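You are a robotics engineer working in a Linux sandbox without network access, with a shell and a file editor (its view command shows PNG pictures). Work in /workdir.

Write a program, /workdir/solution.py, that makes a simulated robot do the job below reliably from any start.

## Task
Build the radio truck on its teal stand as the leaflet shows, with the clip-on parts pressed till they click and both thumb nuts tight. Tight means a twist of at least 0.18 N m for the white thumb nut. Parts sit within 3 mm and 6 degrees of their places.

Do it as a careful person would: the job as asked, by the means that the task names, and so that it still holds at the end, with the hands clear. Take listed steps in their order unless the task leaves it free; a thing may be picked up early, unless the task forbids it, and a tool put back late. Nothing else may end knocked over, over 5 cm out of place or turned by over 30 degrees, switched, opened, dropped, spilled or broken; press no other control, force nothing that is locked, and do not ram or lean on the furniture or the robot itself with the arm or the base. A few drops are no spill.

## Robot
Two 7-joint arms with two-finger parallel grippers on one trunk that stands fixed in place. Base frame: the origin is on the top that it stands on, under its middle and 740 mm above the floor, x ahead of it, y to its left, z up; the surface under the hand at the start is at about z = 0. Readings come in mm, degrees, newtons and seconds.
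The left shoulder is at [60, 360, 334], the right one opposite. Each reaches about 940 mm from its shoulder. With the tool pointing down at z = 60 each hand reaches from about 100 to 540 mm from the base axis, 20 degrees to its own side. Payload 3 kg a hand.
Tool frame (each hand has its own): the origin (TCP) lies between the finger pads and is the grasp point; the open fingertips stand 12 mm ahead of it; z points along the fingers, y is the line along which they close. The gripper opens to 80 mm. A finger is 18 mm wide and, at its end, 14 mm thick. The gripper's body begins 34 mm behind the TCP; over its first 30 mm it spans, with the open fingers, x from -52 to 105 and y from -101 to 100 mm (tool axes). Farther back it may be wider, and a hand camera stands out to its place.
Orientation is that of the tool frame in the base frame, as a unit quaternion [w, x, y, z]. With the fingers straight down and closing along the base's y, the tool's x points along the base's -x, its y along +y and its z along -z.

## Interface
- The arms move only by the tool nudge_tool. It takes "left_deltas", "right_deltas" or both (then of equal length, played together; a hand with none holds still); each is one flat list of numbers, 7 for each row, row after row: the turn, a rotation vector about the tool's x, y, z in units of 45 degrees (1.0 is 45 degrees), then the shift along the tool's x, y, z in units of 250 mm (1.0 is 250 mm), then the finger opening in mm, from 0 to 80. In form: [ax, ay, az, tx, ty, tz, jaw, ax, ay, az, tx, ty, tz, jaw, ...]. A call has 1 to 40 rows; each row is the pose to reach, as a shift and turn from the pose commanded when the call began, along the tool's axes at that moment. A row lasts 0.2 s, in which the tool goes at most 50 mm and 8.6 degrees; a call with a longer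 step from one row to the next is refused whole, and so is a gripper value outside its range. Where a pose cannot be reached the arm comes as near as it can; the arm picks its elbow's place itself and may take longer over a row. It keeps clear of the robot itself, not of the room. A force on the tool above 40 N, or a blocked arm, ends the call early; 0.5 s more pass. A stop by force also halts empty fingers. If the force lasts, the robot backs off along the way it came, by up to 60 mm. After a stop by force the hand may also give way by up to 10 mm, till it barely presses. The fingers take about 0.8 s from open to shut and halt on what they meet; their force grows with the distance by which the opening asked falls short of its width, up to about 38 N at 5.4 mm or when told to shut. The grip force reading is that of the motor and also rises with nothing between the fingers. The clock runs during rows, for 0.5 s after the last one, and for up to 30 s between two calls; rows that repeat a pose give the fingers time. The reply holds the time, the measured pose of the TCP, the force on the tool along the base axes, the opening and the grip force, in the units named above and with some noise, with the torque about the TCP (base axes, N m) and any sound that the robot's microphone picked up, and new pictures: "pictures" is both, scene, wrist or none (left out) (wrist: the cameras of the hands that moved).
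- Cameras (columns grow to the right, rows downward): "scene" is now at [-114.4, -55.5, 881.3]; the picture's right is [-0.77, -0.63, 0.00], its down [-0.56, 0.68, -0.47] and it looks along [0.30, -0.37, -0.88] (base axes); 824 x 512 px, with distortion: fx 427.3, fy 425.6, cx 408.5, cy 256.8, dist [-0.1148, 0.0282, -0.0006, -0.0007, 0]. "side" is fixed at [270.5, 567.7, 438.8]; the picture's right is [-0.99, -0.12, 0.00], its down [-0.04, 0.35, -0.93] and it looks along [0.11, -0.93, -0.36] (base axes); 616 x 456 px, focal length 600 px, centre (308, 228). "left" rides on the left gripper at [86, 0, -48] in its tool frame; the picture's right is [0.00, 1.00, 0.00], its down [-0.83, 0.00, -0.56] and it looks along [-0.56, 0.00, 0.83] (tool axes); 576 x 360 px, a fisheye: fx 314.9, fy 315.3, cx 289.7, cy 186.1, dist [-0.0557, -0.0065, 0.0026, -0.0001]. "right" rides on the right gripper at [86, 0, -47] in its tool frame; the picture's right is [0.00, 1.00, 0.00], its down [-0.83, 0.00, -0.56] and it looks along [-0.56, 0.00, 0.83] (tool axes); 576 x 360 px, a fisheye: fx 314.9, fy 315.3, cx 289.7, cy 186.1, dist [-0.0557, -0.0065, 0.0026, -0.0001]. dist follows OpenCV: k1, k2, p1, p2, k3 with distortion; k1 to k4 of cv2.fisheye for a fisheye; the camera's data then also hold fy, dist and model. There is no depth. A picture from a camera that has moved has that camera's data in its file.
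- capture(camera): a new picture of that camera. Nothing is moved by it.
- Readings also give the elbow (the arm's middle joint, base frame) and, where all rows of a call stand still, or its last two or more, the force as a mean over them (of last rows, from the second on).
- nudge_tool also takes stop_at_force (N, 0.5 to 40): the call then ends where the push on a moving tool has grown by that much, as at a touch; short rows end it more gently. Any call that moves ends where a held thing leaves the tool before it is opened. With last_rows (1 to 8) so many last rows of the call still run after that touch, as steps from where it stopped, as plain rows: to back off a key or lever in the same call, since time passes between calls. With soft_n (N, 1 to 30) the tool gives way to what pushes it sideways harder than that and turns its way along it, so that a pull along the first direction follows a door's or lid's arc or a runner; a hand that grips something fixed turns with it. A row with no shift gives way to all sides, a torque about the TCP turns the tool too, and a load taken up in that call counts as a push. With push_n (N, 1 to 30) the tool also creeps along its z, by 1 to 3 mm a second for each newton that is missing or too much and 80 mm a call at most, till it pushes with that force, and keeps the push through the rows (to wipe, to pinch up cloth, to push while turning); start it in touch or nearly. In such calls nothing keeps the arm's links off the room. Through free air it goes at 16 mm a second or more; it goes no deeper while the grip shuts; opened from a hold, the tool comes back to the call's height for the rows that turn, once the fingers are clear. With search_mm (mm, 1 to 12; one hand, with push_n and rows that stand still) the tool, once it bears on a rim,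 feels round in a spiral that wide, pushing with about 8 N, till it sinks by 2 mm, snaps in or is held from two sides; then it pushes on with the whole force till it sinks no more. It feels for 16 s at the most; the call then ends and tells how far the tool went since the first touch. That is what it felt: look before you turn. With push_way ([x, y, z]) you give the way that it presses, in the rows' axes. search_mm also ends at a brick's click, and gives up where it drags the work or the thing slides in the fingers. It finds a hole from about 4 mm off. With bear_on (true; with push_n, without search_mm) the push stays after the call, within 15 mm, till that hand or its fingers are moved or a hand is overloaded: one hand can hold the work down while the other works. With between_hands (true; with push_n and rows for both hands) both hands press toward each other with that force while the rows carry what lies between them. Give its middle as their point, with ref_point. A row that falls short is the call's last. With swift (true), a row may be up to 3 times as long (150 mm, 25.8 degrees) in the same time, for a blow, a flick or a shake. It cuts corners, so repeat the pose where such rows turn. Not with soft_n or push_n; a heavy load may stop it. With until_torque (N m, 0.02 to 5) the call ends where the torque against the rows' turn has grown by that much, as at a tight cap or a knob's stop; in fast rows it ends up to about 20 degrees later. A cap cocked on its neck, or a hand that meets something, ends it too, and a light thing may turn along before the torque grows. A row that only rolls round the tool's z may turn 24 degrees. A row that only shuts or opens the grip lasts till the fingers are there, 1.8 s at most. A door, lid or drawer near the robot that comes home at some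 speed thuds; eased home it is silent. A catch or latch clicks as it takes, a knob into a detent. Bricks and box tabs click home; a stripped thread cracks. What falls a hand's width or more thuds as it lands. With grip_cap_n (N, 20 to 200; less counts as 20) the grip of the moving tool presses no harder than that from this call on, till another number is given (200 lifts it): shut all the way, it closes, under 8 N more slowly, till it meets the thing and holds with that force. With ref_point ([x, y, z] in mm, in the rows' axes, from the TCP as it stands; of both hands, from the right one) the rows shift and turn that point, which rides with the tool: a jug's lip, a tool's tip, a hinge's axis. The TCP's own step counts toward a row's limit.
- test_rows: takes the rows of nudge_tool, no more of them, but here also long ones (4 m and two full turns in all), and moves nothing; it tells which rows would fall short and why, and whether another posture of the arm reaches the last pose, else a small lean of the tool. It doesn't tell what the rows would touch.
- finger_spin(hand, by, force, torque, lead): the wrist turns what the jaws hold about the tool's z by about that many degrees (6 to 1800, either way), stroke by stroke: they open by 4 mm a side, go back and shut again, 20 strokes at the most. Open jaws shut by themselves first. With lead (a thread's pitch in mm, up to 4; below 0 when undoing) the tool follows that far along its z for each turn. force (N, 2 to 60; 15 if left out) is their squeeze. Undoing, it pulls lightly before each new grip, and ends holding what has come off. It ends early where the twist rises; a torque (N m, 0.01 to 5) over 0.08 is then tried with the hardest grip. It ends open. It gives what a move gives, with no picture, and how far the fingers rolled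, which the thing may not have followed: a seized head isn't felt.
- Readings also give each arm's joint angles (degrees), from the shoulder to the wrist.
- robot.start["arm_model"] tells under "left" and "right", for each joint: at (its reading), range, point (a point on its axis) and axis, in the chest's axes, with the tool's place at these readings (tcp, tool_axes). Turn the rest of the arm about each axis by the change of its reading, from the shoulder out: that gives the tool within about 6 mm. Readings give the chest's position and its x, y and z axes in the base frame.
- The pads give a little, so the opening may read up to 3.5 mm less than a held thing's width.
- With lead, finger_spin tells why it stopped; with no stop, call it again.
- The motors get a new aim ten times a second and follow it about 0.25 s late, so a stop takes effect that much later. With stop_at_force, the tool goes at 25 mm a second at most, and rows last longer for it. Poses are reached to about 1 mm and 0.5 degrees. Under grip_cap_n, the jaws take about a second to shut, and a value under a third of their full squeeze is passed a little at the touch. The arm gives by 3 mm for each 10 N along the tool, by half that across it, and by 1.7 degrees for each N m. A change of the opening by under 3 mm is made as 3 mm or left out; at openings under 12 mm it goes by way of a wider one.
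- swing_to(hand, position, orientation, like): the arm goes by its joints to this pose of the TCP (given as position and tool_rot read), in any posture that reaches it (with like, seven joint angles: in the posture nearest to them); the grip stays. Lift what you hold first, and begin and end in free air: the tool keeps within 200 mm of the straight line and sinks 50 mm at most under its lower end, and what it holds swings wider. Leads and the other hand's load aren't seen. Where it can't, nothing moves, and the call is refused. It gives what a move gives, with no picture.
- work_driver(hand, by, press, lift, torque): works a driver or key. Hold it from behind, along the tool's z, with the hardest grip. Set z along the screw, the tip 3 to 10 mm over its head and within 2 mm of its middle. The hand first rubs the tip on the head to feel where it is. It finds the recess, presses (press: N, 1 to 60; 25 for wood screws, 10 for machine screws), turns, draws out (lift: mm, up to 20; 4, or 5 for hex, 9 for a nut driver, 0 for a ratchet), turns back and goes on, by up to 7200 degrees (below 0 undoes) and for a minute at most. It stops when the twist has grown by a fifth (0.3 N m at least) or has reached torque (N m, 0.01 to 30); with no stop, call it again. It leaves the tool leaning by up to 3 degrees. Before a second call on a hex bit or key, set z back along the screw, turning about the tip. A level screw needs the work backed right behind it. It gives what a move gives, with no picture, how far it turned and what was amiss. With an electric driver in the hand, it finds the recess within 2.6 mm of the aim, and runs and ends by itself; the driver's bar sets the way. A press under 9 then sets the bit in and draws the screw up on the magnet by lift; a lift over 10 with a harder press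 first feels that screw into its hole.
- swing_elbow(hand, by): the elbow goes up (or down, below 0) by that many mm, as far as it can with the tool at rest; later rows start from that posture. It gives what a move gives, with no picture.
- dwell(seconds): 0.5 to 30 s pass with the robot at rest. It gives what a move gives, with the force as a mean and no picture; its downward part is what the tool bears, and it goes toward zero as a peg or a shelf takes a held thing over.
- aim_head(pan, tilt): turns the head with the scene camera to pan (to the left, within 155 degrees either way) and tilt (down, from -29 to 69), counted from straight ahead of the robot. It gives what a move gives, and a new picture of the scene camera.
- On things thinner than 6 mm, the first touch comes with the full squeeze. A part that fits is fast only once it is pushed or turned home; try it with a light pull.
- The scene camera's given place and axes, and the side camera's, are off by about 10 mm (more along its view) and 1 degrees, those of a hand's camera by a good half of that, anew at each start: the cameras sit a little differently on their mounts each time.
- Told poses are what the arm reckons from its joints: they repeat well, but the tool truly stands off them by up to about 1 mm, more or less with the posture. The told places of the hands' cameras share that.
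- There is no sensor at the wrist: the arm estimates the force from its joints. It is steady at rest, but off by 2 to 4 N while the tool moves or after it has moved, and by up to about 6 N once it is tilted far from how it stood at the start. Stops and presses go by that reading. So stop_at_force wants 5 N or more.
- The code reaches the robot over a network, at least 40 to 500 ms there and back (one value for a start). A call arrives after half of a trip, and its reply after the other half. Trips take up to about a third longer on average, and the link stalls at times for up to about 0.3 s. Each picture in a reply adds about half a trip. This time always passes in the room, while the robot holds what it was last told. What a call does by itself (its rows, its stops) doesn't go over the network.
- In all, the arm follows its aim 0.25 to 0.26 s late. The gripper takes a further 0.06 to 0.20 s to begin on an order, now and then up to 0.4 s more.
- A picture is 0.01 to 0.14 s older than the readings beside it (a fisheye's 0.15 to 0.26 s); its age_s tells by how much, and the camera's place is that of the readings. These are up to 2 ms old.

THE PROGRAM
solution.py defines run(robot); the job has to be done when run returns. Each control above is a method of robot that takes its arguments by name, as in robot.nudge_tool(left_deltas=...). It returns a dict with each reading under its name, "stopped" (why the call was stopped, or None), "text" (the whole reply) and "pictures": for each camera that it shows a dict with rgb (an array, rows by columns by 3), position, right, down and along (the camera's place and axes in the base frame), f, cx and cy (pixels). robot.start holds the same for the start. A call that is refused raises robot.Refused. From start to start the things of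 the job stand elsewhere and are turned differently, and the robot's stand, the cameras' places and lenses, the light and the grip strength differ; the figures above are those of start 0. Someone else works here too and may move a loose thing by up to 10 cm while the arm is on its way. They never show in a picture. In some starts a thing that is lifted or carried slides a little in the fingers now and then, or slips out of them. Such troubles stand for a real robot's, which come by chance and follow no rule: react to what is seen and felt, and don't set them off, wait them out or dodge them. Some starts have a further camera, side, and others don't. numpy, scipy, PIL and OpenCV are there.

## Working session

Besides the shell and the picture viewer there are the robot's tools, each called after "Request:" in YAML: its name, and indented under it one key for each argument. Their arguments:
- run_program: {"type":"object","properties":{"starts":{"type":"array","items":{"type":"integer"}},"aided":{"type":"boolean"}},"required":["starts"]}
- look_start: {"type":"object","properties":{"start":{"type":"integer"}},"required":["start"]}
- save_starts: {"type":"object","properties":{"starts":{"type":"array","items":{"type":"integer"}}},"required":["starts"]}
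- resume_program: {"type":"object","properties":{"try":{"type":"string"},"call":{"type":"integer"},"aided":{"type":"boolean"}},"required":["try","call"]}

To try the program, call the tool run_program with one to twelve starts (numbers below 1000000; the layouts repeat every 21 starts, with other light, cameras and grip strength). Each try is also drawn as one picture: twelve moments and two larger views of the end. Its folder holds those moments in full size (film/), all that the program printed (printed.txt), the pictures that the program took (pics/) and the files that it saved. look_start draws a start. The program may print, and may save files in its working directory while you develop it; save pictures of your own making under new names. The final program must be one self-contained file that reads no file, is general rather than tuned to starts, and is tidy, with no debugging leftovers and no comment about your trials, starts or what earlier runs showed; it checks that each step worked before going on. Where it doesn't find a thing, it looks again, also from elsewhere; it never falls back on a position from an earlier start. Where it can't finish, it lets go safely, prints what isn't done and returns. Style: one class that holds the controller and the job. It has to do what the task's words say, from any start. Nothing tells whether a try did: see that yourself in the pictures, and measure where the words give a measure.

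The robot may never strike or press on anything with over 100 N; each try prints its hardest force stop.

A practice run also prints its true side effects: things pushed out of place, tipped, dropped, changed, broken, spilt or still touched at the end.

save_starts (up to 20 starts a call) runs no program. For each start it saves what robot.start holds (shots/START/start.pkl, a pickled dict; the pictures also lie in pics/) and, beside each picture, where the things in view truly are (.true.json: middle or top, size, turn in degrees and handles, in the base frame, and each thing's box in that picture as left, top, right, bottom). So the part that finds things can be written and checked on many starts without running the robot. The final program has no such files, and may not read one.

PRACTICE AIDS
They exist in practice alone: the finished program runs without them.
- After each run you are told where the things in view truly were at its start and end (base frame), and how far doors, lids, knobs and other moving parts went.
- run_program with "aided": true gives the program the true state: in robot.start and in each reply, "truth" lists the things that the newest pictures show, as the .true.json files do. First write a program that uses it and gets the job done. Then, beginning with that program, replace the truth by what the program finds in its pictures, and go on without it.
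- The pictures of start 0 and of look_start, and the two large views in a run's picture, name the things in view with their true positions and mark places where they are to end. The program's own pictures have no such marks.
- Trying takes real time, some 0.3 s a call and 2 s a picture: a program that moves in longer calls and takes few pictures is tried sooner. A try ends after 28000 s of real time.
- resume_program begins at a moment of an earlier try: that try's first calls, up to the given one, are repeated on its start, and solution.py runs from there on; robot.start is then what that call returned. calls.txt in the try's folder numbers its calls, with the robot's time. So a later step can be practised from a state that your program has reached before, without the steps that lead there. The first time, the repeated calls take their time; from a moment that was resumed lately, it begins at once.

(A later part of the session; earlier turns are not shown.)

```bash
cd /workdir; cat dev/wrap.py; cat dev/lg.sh; ls runs/071* | head -40; nproc; free -g
```

```text
"development wrapper: logs calls and pictures"
from sol import *
import pickle,time,traceback,copy,glob
np.set_printoptions(suppress=True,precision=2,linewidth=200)
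def strip(v):
    return Record(**{k:x for k,x in vars(v).items() if k not in('smooth','fields','image')})
def dress(v):
    if v.rgb.ndim<3: v.rgb=cv2.imdecode(v.rgb,1)
    if not hasattr(v,'image'): v.image=(v.rgb.tobytes(),v.rgb.shape); v.rgb=np.frombuffer(v.image[0],np.uint8).reshape(v.image[1])
    return v
def fmt(x):
    if isinstance(x,(float,np.floating)): return '%.2f'%x
    if isinstance(x,(tuple,list,np.ndarray)): return '['+' '.join(('%.1f'%y if len(x)>2 else fmt(y)) if isinstance(y,(float,np.floating)) else fmt(y) for y in x)+']'
    return str(x)
class Counting:
    def __init__(s,robot,b): s.__dict__.update(robot=robot,b=b)
    def __getattr__(s,name):
        x=getattr(s.robot,name)
        if name in('Refused','reply') or not callable(x): return x
        def f(**k):
            r=x(**k); s.b.n+=1; return r
        return f
class Dev(TruckBuilder):
    quiet=(); loud=False; pecks=[]
    def __init__(s,robot):
        s.t0=time.time(); s.n=0; s.trace=[]; s.truth=[]; s.views=[]
        if 'left' not in robot.start.get('pictures',{}) or 'right' not in robot.start['pictures']: robot.start['pictures']=pickle.load(open('/workdir/shots/0/start.pkl','rb'))['pictures']
        super().__init__(Counting(robot,s))
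    def note(s,*a):
        if a[0]=='pecks': a=(a[0],s.pecks,*a[1:]); s.pecks=[]
        if a[0] not in s.quiet: s.log(s.n,*map(fmt,a))
    def peck(s,*a):
        h=super().peck(*a); s.pecks=s.pecks+[h]; return h
    def log(s,*a):
        if s.loud: print(*a)
        else:
            with open('log.txt','a') as f: print(*a,file=f)
    def call(s,control,**k):
        try: r=super().call(control,**k)
        except InterruptedError:
            s.log(s.n,'  SLIP',(s.state['stopped'] or '')[:50],[l for l in s.state['text'].splitlines() if l.startswith('heard')]); raise
        if r['stopped']=='refused': s.log(s.n,'  refused',control,k.get('hand')); return r
        s.trace.append(control[0] if k.get('pictures','none')=='none' else 'P')
        if r.get('truth'): s.truth=r['truth']
        if r['stopped']: s.log(s.n,'  stopped',control[:5],r['stopped'][:95].replace('stopped in row','row').replace('the force on the tool changed by as much as was asked','touch').split(';')[0],*[fmt(s.force(a)) for a in s.arms if a.name+'_deltas' in k or k.get('hand')==a.name])
        for l in r['text'].splitlines():
            if l.startswith('heard'): s.log(s.n,'  ',l)
        return r
    def arrived(s,arm,goal):
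        ok=super().arrived(arm,goal)
        if not ok and not s.state['stopped']: s.note('  short',arm.name,s.tool(arm)[:3,3],s.tool(arm)[:3,3]-goal[:3,3],apart(s.tool(arm),goal)[1],s.joints(arm).round().astype(int).tolist(),[l[l.find('('):][:90] for l in s.state['text'].splitlines() if 'short' in l or 'reach' in l][:1])
        return ok
    def set_room(s,*a): s.room=a; super().set_room(*a)
    def look(s,arm):
        v=super().look(arm); v.hand=arm.name; v.n=s.n; w=strip(v); w.truth=s.truth; w.rgb=cv2.imencode('.png',np.ascontiguousarray(v.rgb))[1]
        w.things=[(p.kind,p.frame.copy() if p.state!='held' else s.tool([a for a in s.arms if a.load is p][0])@inv(p.grip),p.state) for p in s.parts+[s.stand] if p.state!='lost']
        with open('views.pkl','ab') as f: pickle.dump(w,f)
        return v
    def save(s):
        parts=[{k:(x if k!='views' else [v.n for v in x]) for k,x in vars(p).items() if k not in('shape','carrier')} for p in s.parts]
        arms=[dict(offset=a.offset,top=a.top,slant=a.slant,jaw=a.jaw,correction=a.correction,aim=a.aim,camera=a.camera,load=[i for i,p in enumerate(s.parts) if p is a.load]) for a in s.arms]
        pickle.dump(dict(n=s.n,parts=parts,arms=arms,stand=s.stand.frame,room=s.room,extra=getattr(s,'extra',None),parents=getattr(s,'parents',[]),failures=[(a.name,g) for a,g in s.failures],first=[v.n for v in s.first_views],places=[([k for k in s.kit if s.kit[k] is h][0],f) for h,f in s.first_places],phantoms=s.phantoms,missed=s.missed,joints=[s.joints(a) for a in s.arms]),open('state%d.pkl'%s.n,'wb'))
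    def load(s,run,n):
        d=pickle.load(open(glob.glob(f'/workdir/runs/{run}*/state{n}.pkl')[0],'rb')); s.n=d['n']; s.set_stand(d['stand']); s.set_room(*(d['room'] if len(d['room'])==3 else (d['room'][0],[(c[:,0].min(),c[:,1].min(),c[:,1].max()) for c in d['room'][2].corners.reshape(-1,8,3)],d['room'][1]))); s.extra=d['extra']; s.parents=d.get('parents',[])+[(run,n)]; s.saved=d
        pool={v.n:v for r,m in s.parents for v in views_of(r) if v.n<=m}; get=lambda v:dress(v) if not isinstance(v,int) else get(pool[v])
        for v in pool.values(): v.frame=v.told@d['arms'][v.hand=='right']['correction']; v.blockers[0]=(s.screens,np.eye(4)); v.offset=getattr(v,'offset',np.zeros(3))
        s.failures=[(s.arms[a=='right'],g) for a,g in d.get('failures',[])]
        s.first_views=[get(v) for v in d.get('first',[])]; s.first_places=[(s.kit[k],f) for k,f in d.get('places',[])]; s.phantoms=d.get('phantoms',[]); s.missed=d.get('missed',[])
        for p,(kind,carrier,place) in zip(d['parts'],STEPS):
            q=Record(**{'tries':0,'vouched':False,'home':p['state']=='fitted','frame':None,**p}); q.shape=s.kit[kind]; q.carrier=next(x for x in s.parts+[s.stand] if x.kind==carrier); q.seat=shift(*place); q.step=len(s.parts); q.views=[get(v) for v in p.get('views',[])]; s.parts.append(q)
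        for a,x in zip(s.arms,d['arms']):
            vars(a).update(x); a.load=s.parts[x['load'][0]] if x['load'] else None
    def advance(s,p):
        s.note('--',p.kind,p.tries,'%.0fs'%(time.time()-s.t0)); return super().advance(p)
    def attempt(s,*a):
        s.save(); return super().attempt(*a)
    def report(s):
        import resource; print('calls',s.n,'%.0f s'%(time.time()-s.t0),'cpu %.0f'%time.process_time(),'MB',resource.getrusage(0).ru_maxrss//1000)
    def part(s,kind,i=0): return [p for p in s.parts if p.kind==kind][i]
    def force(s,arm): return np.array(s.state[arm.name+'_contact_force'],float)
def views_of(run):
    f=glob.glob(f'/workdir/runs/{run}*/views.pkl'); out=[]
    if not f: return out
    f=open(f[0],'rb')
    while True:
        try: x=pickle.load(f)
        except EOFError: return out
        out+=x if isinstance(x,list) else [x]
def runner(body,cls=Dev):
    def run(robot):
        b=cls(robot)
        try: body(b)
        except Exception: print(traceback.format_exc()[-900:])
        b.report()
    return run
#!/bin/bash
# lg.sh RUN_startS from to : log lines without routine ones
awk -v a=${2:-0} -v b=${3:-99999} '$1>=a && $1<=b' /workdir/runs/$1*/log.txt | grep -v "^[0-9]* \(carrier\|tipped\|spin\|sink\|shut\|pushed\|steady\|--\) " | grep -v " grip .* $" | grep -v "heard: snap\|stopped nudge row .*touch\|stopped finge" | awk '!($2=="place" && $(NF-7)+0>0.5)' | awk '!($2=="inspect" && $(NF-7)+0<2.5 && $(NF-6)+0>0.5)' | cut -c1-${W:-150}
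runs/071_start43:
calls.txt
film
film.png
log.txt
pics
printed.txt
solution.py
state104.pkl
state123.pkl
state139.pkl
state159.pkl
state178.pkl
state195.pkl
state214.pkl
state231.pkl
state282.pkl
state318.pkl
state341.pkl
state367.pkl
state394.pkl
state422.pkl
state458.pkl
state463.pkl
state465.pkl
state471.pkl
state501.pkl
state559.pkl
state594.pkl
state632.pkl
state673.pkl
state725.pkl
state751.pkl
state794.pkl
state819.pkl
state855.pkl
state86.pkl
state880.pkl
views.pkl

2
               total        used        free      shared  buff/cache   available
Mem:               3           0           3           0           0           3
Swap:              0           0           0
```

```bash
cd /workdir; cat src/50_robot.py
```

```text
# ---------------------------------------------------------------- the controller and the job

PARK = np.array([0.0, -15, 0, 60, 0, 90, 0])
FLOOR = 90
EFFORT = np.array([1, 1, 0.8, 0.7, 0.4, 0.4, 0.25])


class TruckBuilder:
    def __init__(self, robot):
        self.robot, self.state, self.sounds = robot, dict(robot.start), []
        self.dice = np.random.default_rng(0)
        self.kit = make_kit()
        self.mounts, self.screens = make_hull(mount_solids() + barred_solids(100)), make_hull(mount_solids())
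        self.holds = {kind: make_holds(kind, self.kit[kind]) for kind in PINCHES}
        self.parts, self.stand, self.failures, self.missed, self.phantoms = [], None, [], [], []
        self.first_views, self.first_places, self.suspect = [], [], None
        self.set_room(-500, [(480, -1500, 1500)], 2000)
        self.arms = [self.make_arm(name) for name in ("left", "right")]

    def make_arm(self, name):
        chain = make_chain(self.robot.start, name)
        arm = Record(name=name, chain=chain, balls=arm_balls(chain), jaw=80.0, correction=np.eye(4), load=None,
                     top=0, slant=np.zeros(2), offset=np.zeros(3), calibrated=False)
        arm.aim = self.tool(arm)
        arm.camera = inv(arm.aim) @ make_view(self.robot.start["pictures"][name], np.eye(4)).told
        return arm

    # ------------------------------------------------------------ single calls

    def call(self, control, **arguments):
        """Works a control. Raises InterruptedError if a held part has left the fingers."""
        try:
            reply = getattr(self.robot, control)(**arguments)
        except self.robot.Refused:
            reply = {"stopped": "refused", "text": ""}
        self.state.update(reply)
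        self.sounds += [line for line in reply["text"].splitlines() if line.startswith("heard")]
        for arm in self.arms:
            if arm.load and "left the tool" in (reply["stopped"] or ""):
                self.state.update(self.robot.nudge_tool(pictures="none", **{arm.name + "_deltas": [0] * 14}))
            if arm.load and self.state[arm.name + "_gripper_width"] < 2:
                part, arm.load, arm.aim = arm.load, None, self.tool(arm)
                part.frame, part.state = arm.aim @ inv(part.grip), "lost"
                raise InterruptedError(f"The {part.kind} slipped out of the fingers.")
        return reply

    def clicks(self):
        return sum("snap" in sound or "click" in sound for sound in self.sounds)

    def tool(self, arm):
        frame = shift(*self.state[arm.name + "_position"])
        frame[:3, :3] = Rotation.from_quat(np.roll(self.state[arm.name + "_tool_rot"], -1)).as_matrix()
        return frame

    def joints(self, arm):
        return np.array(self.state[arm.name + "_joint angles"], float)

    def other(self, arm):
        return self.arms[arm is self.arms[0]]

    def play(self, ways, pictures="none", **options):
        """Plays a list of tool frames for each (arm, frames) pair, all in one call."""
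        for arm, frames in ways:
            steps = [untwist(inv(arm.aim) @ frame) for frame in frames]
            options[arm.name + "_deltas"] = [float(v) for step in steps for v in (*step[3:] / 45, *step[:3] / 250, arm.jaw)]
        reply = self.call("nudge_tool", pictures=pictures, **options)
        for arm, frames in ways:
            arm.aim = self.tool(arm) if reply["stopped"] or "short by" in reply["text"] else frames[-1]
        return reply

    def glide(self, arm, goal, pace=40, rest=0, **options):
        """Moves the tool straight to the goal through free air, by at most pace a row. Tells whether it got there."""
        for _ in range(4):
            distance, angle = apart(arm.aim, goal)
            count = int(max(distance / pace, angle / 7.5)) + 1
            frames = list(between(arm.aim, goal, np.arange(1, count + 1) / count)) + [goal] * rest
            self.play([(arm, frames[:40])], **options)
            if count <= 40 or arm.aim is not frames[39]:
                break
        return self.arrived(arm, goal)

    def arrived(self, arm, goal):
        """Whether the tool stands at the goal. If it is farther from its aim than the arm gives, it has lost that aim."""
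        if max(np.divide(apart(self.tool(arm), arm.aim), (12, 5))) > 1:
            arm.aim = self.tool(arm)
        return max(np.divide(apart(self.tool(arm), goal), (3, 2))) < 1

    def set_jaw(self, arm, opening):
        arm.jaw = float(np.clip(opening, 0, 80))
        self.play([(arm, [arm.aim] * 2)])
        return self.state[arm.name + "_gripper_width"]

    def look(self, arm):
        picture = self.play([(arm, [arm.aim] * 2)], pictures="wrist")["pictures"][arm.name]
        view = make_view(picture, arm.correction)
        view.tool, view.opening, view.offset = self.tool(arm), self.state[arm.name + "_gripper_width"], arm.offset
        view.blockers = [(self.screens, np.eye(4))]
        for each in self.arms:
            solids = hand_solids(self.state[each.name + "_gripper_width"])
            hand = make_hull(solids[:5] if each is arm else solids)
            hand.planes[:, 3] -= 1.5
            view.blockers.append((hand, self.tool(each)))
        return view

    # ------------------------------------------------------------ travel

    def things(self, *without):
        """The (shape, frame) pairs of the stand and of the parts that lie about or are fitted."""
        return [(part.shape, part.frame) for part in self.parts + [self.stand]
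                if part and part.state in ("loose", "fitted") and not any(part is each for each in without)]

    def truck(self):
        """The (shape, frame) pairs of the fitted parts."""
        return [(part.shape, part.frame) for part in self.parts if part.state == "fitted"]

    def gauge(self, arm, load=None, low=False, neighbour=None):
        """A function that gives, for postures, the arm's room to the surroundings and to the robot itself.

        load is a (shape, frame in the tool) pair. With low, the hand may come near the table and the parts."""
        balls, other = arm.balls, self.other(arm)
        if load:
            centres, radii = cover(apply(arm.chain.tool @ load[1], load[0].skin))
            balls = Record(link=np.r_[balls.link, np.full(len(radii), 7)], centre=np.vstack([balls.centre, centres]),
                           radius=np.r_[balls.radius, radii])
        fixed = ball_centres(other.chain, other.balls, self.joints(other) if neighbour is None else neighbour)[0]
        outer, inner, far = balls.link >= 2, balls.link <= 2, balls.link >= 5
        high = outer & ((balls.link < 6) | (balls.radius > 45)) if low else outer
        tree = cKDTree(np.vstack([apply(frame, shape.skin[::5]) for shape, frame in self.things()] + [[0, 0, -1000]]))

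        def measure(joints):
            centres = ball_centres(arm.chain, balls, joints)
            flat, size = centres.reshape(-1, 3), centres.shape[:2]
            room = np.minimum(depths(self.easel, flat).min(1), flat[:, 1] - self.wall).reshape(size) - balls.radius
            parts = tree.query(centres[:, high], distance_upper_bound=90)[0]
            ground = np.minimum(parts - 8, centres[:, high, 2] - (20 if low else FLOOR)) - balls.radius[high]
            body = np.minimum((cdist(flat, fixed) - other.balls.radius - 10).min(1).reshape(size),
                              depths(self.mounts, flat).min(1).reshape(size) + np.where(high, 0, 30))
            own = norm(centres[:, far, None] - centres[:, None, inner], axis=3) - balls.radius[inner]
            return (np.minimum(room[:, high].min(1), ground.min(1)),
                    np.minimum((body - balls.radius)[:, outer].min(1), (own.min(2) - balls.radius[far]).min(1)))

        return measure

    def route(self, arm, goal, measure):
        """Postures that lead from the present one to the goal along clear straight lines, or None."""
        start, limits = self.joints(arm), arm.chain.limits
        ends = np.array([start, goal])
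        slack, wanted = np.minimum(*measure(ends)) - 3, 18 if arm.load else 10

        def clear(one, other):
            shares = np.linspace(0, 1, int(abs((other - one) * EFFORT).max() / 2) + 3)[:, None]
            line = one + shares * (other - one)
            away = abs((line[:, None] - ends) * EFFORT).max(2)
            return (np.minimum(*measure(line)) > np.minimum((slack + 0.6 * away).min(1), wanted)).all()

        if clear(start, goal):
            return [goal]
        shares = self.dice.dirichlet([0.5, 0.5, 0.25], 240)
        spread = self.dice.normal(size=(240, 7)) * self.dice.uniform(2, 22, (240, 1)) / np.sqrt(EFFORT)
        nodes = np.clip(shares @ [start, goal, PARK] + spread, limits[:, 0] + 8, limits[:, 1] - 8)
        nodes = np.vstack([ends, nodes[np.minimum(*measure(nodes)) > wanted + 10]])
        costs, checked = cdist(nodes * EFFORT, nodes * EFFORT) + 8, set()
        costs[0, 1] = 0
        for _ in range(400):
            before = dijkstra(costs, indices=0, return_predecessors=True)[1]
            if before[1] < 0:
                break
            path = [1]
            while path[0]:
                path.insert(0, before[path[0]])
            for leg in zip(path, path[1:]):
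                if leg not in checked and not clear(*nodes[list(leg)]):
                    costs[leg] = 0
                    break
                checked.add(leg)
            else:
                return list(nodes[path[1:]])
        return None

    def hop(self, arm, posture, roomy):
        """Goes to a near posture: by the joints where there is room, else by rows along the same way."""
        start, goal = self.joints(arm), tool_of(arm.chain, posture)[0]
        orientation = np.roll(Rotation.from_matrix(goal[:3, :3]).as_quat(), 1).tolist()
        if roomy:
            reply = self.call("swing_to", hand=arm.name, position=goal[:3, 3].tolist(), orientation=orientation, like=posture.tolist())
            if reply["stopped"] != "refused":
                arm.aim = self.tool(arm) if reply["stopped"] else goal
                return self.arrived(arm, goal)
        frames = tool_of(arm.chain, start + np.linspace(0, 1, 300)[:, None] * (posture - start))
        frames[0] = arm.aim
        sizes = np.cumsum([max(np.divide(apart(*pair), (30, 6))) for pair in zip(frames, frames[1:])])
        chosen = list(frames[1:][np.diff(sizes.astype(int), prepend=0) > 0]) + [goal]
        for first in range(0, len(chosen), 20):
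            self.play([(arm, chosen[first:first + 20])])
            if arm.aim is not chosen[first:first + 20][-1]:
                break
        return self.arrived(arm, goal)

    def retreat(self, arm):
        """Lifts the hand back to the height from which it came down."""
        for most, pace in ((13, 6), (400, 40)):
            climb = min(most, arm.top - arm.aim[2, 3])
            if climb > 2:
                self.glide(arm, shift(*climb * arm.slant, climb) @ arm.aim, pace)

    def travel(self, arm, posture):
        """Takes the arm, with what it holds, to the posture clear of everything. Tells whether it got there."""
        self.retreat(arm)
        arm.top, arm.slant = 0, np.zeros(2)
        measure = self.gauge(arm, arm.load and (arm.load.shape, inv(arm.load.grip)))
        for _ in range(3):
            way = self.route(arm, posture, measure)
            if way is None:
                return False
            stops = []
            for one, other in zip([self.joints(arm)] + way, way):
                count = int(abs((other - one) * EFFORT).max() / 48) + 1
                stops += [one + (other - one) * (index + 1) / count for index in range(count)]
            for stop in stops:
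                line = np.linspace(self.joints(arm), stop, 8)
                if not self.hop(arm, stop, measure(line)[1].min() > 35) or abs(self.joints(arm) - stop).max() > 25:
                    break
            else:
                return True
        return apart(self.tool(arm), tool_of(arm.chain, posture)[0])[0] < 3

    def hover(self, arm, way):
        """Brings the arm, with the other one out of its way, to where a planned way down begins."""
        self.park(self.other(arm))
        return self.hover_beside(arm, way)

    def hover_beside(self, arm, way):
        if not self.travel(arm, way.hover):
            return self.shun(arm, way)
        arm.top, arm.slant = arm.aim[2, 3], way.slant
        return True

    def shun(self, arm, way):
        """Notes that a way down has failed, so that later plans prefer another."""
        self.failures.append((arm, way.goal))
        return False

    def park(self, arm):
        return abs(self.joints(arm) - PARK).max() < 5 or self.travel(arm, PARK)

    def postures(self, arm, goals, measure, styles=STYLES):
        """For each goal and style a posture, and what it costs (inf if it does not reach the goal freely)."""
        goals = np.reshape(goals, (-1, 4, 4))
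        seeds = seed_postures(arm.chain, goals, styles)
        joints, miss = solve(arm.chain, np.repeat(goals, len(styles), 0), seeds, seeds, margin=5)
        room, robot = measure(joints)
        edge = np.minimum(joints - arm.chain.limits[:, 0], arm.chain.limits[:, 1] - joints).min(1)
        costs = (abs(joints[:, 2]) / 100 + (joints[:, 4] / 220) ** 2 + np.maximum(0, 1 - edge / 15) + np.maximum(0, 1 - room / 30)
                 + 1.5 * np.maximum(0, 1 - robot / 60))
        costs = np.where((miss < 0.5) & (room > 8) & (robot > 12), costs, np.inf)
        return joints.reshape(len(goals), -1, 7), costs.reshape(len(goals), -1)

    def best_postures(self, arm, goals, styles):
        joints, costs = self.postures(arm, goals, self.gauge(arm), styles)
        return joints[np.arange(len(joints)), costs.argmin(1)], costs.min(1)

    # ------------------------------------------------------------ looking round

    def viewpoint(self, arm, target, distance, yaw, tilt):
        """The tool frame at which the hand's camera looks at the target."""
        frame = turn("z", yaw) @ DOWN @ turn("y", tilt)
        return shift(*(target - apply(frame @ arm.camera, [0, 0, distance]))) @ frame

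    def find_stand(self):
        """Places the stand roughly by the head's camera, and the wall and the leaflet by the stand."""
        picture = self.state["pictures"]["scene"]
        for pan in (0, -40, 40, -20, None):
            blob = teal_blob(picture["rgb"])
            if len(blob) > 400:
                way, eye = head_ray(picture, blob.mean(0)), np.array(picture["position"])
                place = eye + way * (15 - eye[2]) / way[2]
                self.set_stand(shift(*place[:2]) @ turn("z", -90))
                return True
            if pan is not None:
                for arm in self.arms:
                    self.park(arm)
                self.call("aim_head", pan=pan, tilt=60)
                picture = self.state["pictures"]["scene"]
        return False

    def set_stand(self, frame):
        self.stand = Record(kind="stand", shape=self.kit["stand"], frame=frame, state="fitted")
        self.set_room(min(frame[1, 3] - 490, -505), [(frame[0, 3] + 170, -1500, 1500)], frame[1, 3] + 365)

    def set_room(self, wall, feet, border):
        """Sets the y of the wall, the feet of the leaflets and the y from which on the table belongs to other work."""
        backdrop = backdrop_solids(feet, (self.stand.frame[0, 3] if self.stand else 275) + 425)
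        self.wall, self.border, self.easel = wall, border, make_hull(backdrop)
        sides = [box(-900, 1500, wall - 900, wall, 0, 390, ""), box(150, 1500, border, border + 900, 0, 30, "")]
        self.fixtures = make_hull(mount_solids() + barred_solids(104) + backdrop + sides)

    def circle(self, arm, target, distance, count):
        """Postures from which the hand's camera sees the target from different sides; the other arm makes way."""
        self.park(self.other(arm))
        goals = np.array([self.viewpoint(arm, target, distance, yaw, tilt) @ shift(y=self.dice.choice(BOTH) * distance / 4)
                          for yaw in range(0, 360, 30) for tilt in (-5, 12, 30)])
        joints, costs = self.best_postures(arm, goals, STYLES[:3])
        chosen = []
        while len(chosen) < count and np.isfinite(costs).any():
            novelty = [min([apart(goal, goals[i])[1] for i in chosen] + [120]) for goal in goals]
            chosen.append(np.argmin(costs - np.array(novelty) / 25))
            costs[chosen[-1]] = np.inf
        return sorted(joints[chosen], key=lambda posture: posture[6])

    def by_reach(self, point):
        """The arms, the one that gets to the point more easily first."""
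        return sorted(self.arms, key=lambda arm: strain(norm(point[:2] - arm.chain.points[0, :2])))

    def look_closely(self, part):
        """Pictures of the part from near by and from several sides."""
        target, views = apply(part.frame, part.shape.middle), []
        for distance in (max(175, 235 - target[2]), 270):
            for arm in self.by_reach(target):
                for posture in self.circle(arm, target, distance, 4) if len(views) < 3 else ():
                    arm.jaw = 80.0
                    if self.travel(arm, posture):
                        views.append(self.look(arm))
        return views

    def calibrate(self, arm):
        """Finds how the hand's camera sits, and where the stand is, from pictures of the stand taken from all round."""
        views, shape = [], self.stand.shape
        for distance in (235, 275, 315):
            for posture in self.circle(arm, self.stand.frame[:3, 3] + [0, 0, 15], distance, 6):
                self.set_jaw(arm, (80, 50, 20)[len(views) % 3])
                if self.travel(arm, posture):
                    views += [view for view in [self.look(arm)] if len(teal_blob(view.rgb)) > 1500]
            if len(views) >= 4:
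                arm.correction, frame = find_mount(views, shape)
                self.note("mount", arm.name, untwist(arm.correction), frame[:3, 3], support(views, shape, frame))
                if support(views, shape, frame)[0] > 0.3:
                    self.other(arm).offset = (self.stand.frame - frame)[:3, 3] * [1, 1, 0] * self.other(arm).calibrated
                    self.set_stand(frame)
                    arm.calibrated = True
                    return views
        return []

    def survey(self, arm, cells, wanted, distance):
        """Takes the pictures that best give each cell of the table its wanted number of views, and counts them off."""
        low, high = cells.min(0), cells.max(0)
        targets = [np.r_[self.dice.uniform(low[:2], high[:2]), 0] for _ in range(70)]
        goals = np.array([self.viewpoint(arm, target, distance, yaw + self.dice.uniform(-30, 30), self.dice.uniform(8, 36))
                          for target in targets for yaw in (0, 90, 180, 270)])
        self.park(self.other(arm))
        joints, costs = self.best_postures(arm, goals, STYLES[:1])
        goals, joints = goals[costs < 1.2], joints[costs < 1.2]
        view, shares = make_view(self.robot.start["pictures"][arm.name], np.eye(4)), []
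        for goal in goals:
            view.frame = goal @ arm.camera
            eye, pixels = view.frame[:3, 3], project(view, cells)
            shown = in_picture(view, pixels, 25) & (pixels[:, 1] < 290) & ~hidden(self.screens, np.eye(4), cells, eye)
            shares.append(shown * np.clip(4.2 - 3 * norm(cells - eye, axis=1) / distance, 0, 1))
        shares, chosen, views = np.reshape(shares, (len(goals), len(cells))), [], []
        while len(goals) and len(chosen) < 14:
            gains = np.minimum(shares, np.maximum(wanted, 0)).sum(1)
            if gains.max() < max(1, 0.012 * len(cells)):
                break
            chosen.append(gains.argmax())
            wanted -= shares[chosen[-1]]
            shares[norm((goals @ arm.camera - goals[chosen[-1]] @ arm.camera)[:, :3, 3], axis=1) < 0.22 * distance] = 0
        while chosen:
            index = min(chosen, key=lambda i: norm((joints[i] - self.joints(arm)) * EFFORT))
            chosen.remove(index)
            if self.travel(arm, joints[index]):
                views.append(self.look(arm))
        return views

    def table_cells(self, low, high):
        cells = np.mgrid[low[0]:high[0]:30, low[1]:high[1]:30, 5:6].reshape(3, -1).T.astype(float)
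        free = (depths(self.screens, cells).min(1) > 15) & (depths(self.easel, cells).min(1) > -90)
        return cells[free & (cells[:, 0] > -20) & (cells[:, 1] > self.wall - 70)]

    def look_round(self):
        """Calibrates both hands' cameras and takes pictures of the whole work area."""
        views = []
        for arm in self.arms:
            views += self.calibrate(arm)
            x, y = self.stand.frame[:2, 3]
            if arm is self.arms[0]:
                cells = self.table_cells((-10, y - 560), (x + 300, y + 430))
                wanted = np.full(len(cells), 2.6)
                near = norm(cells[:, :2] - arm.chain.points[0, :2], axis=1) < 820
                share = wanted * near
                views += self.survey(arm, cells, share, 340)
                wanted = share + wanted * ~near
            else:
                views += self.survey(arm, cells, wanted, 340)
        return views
```

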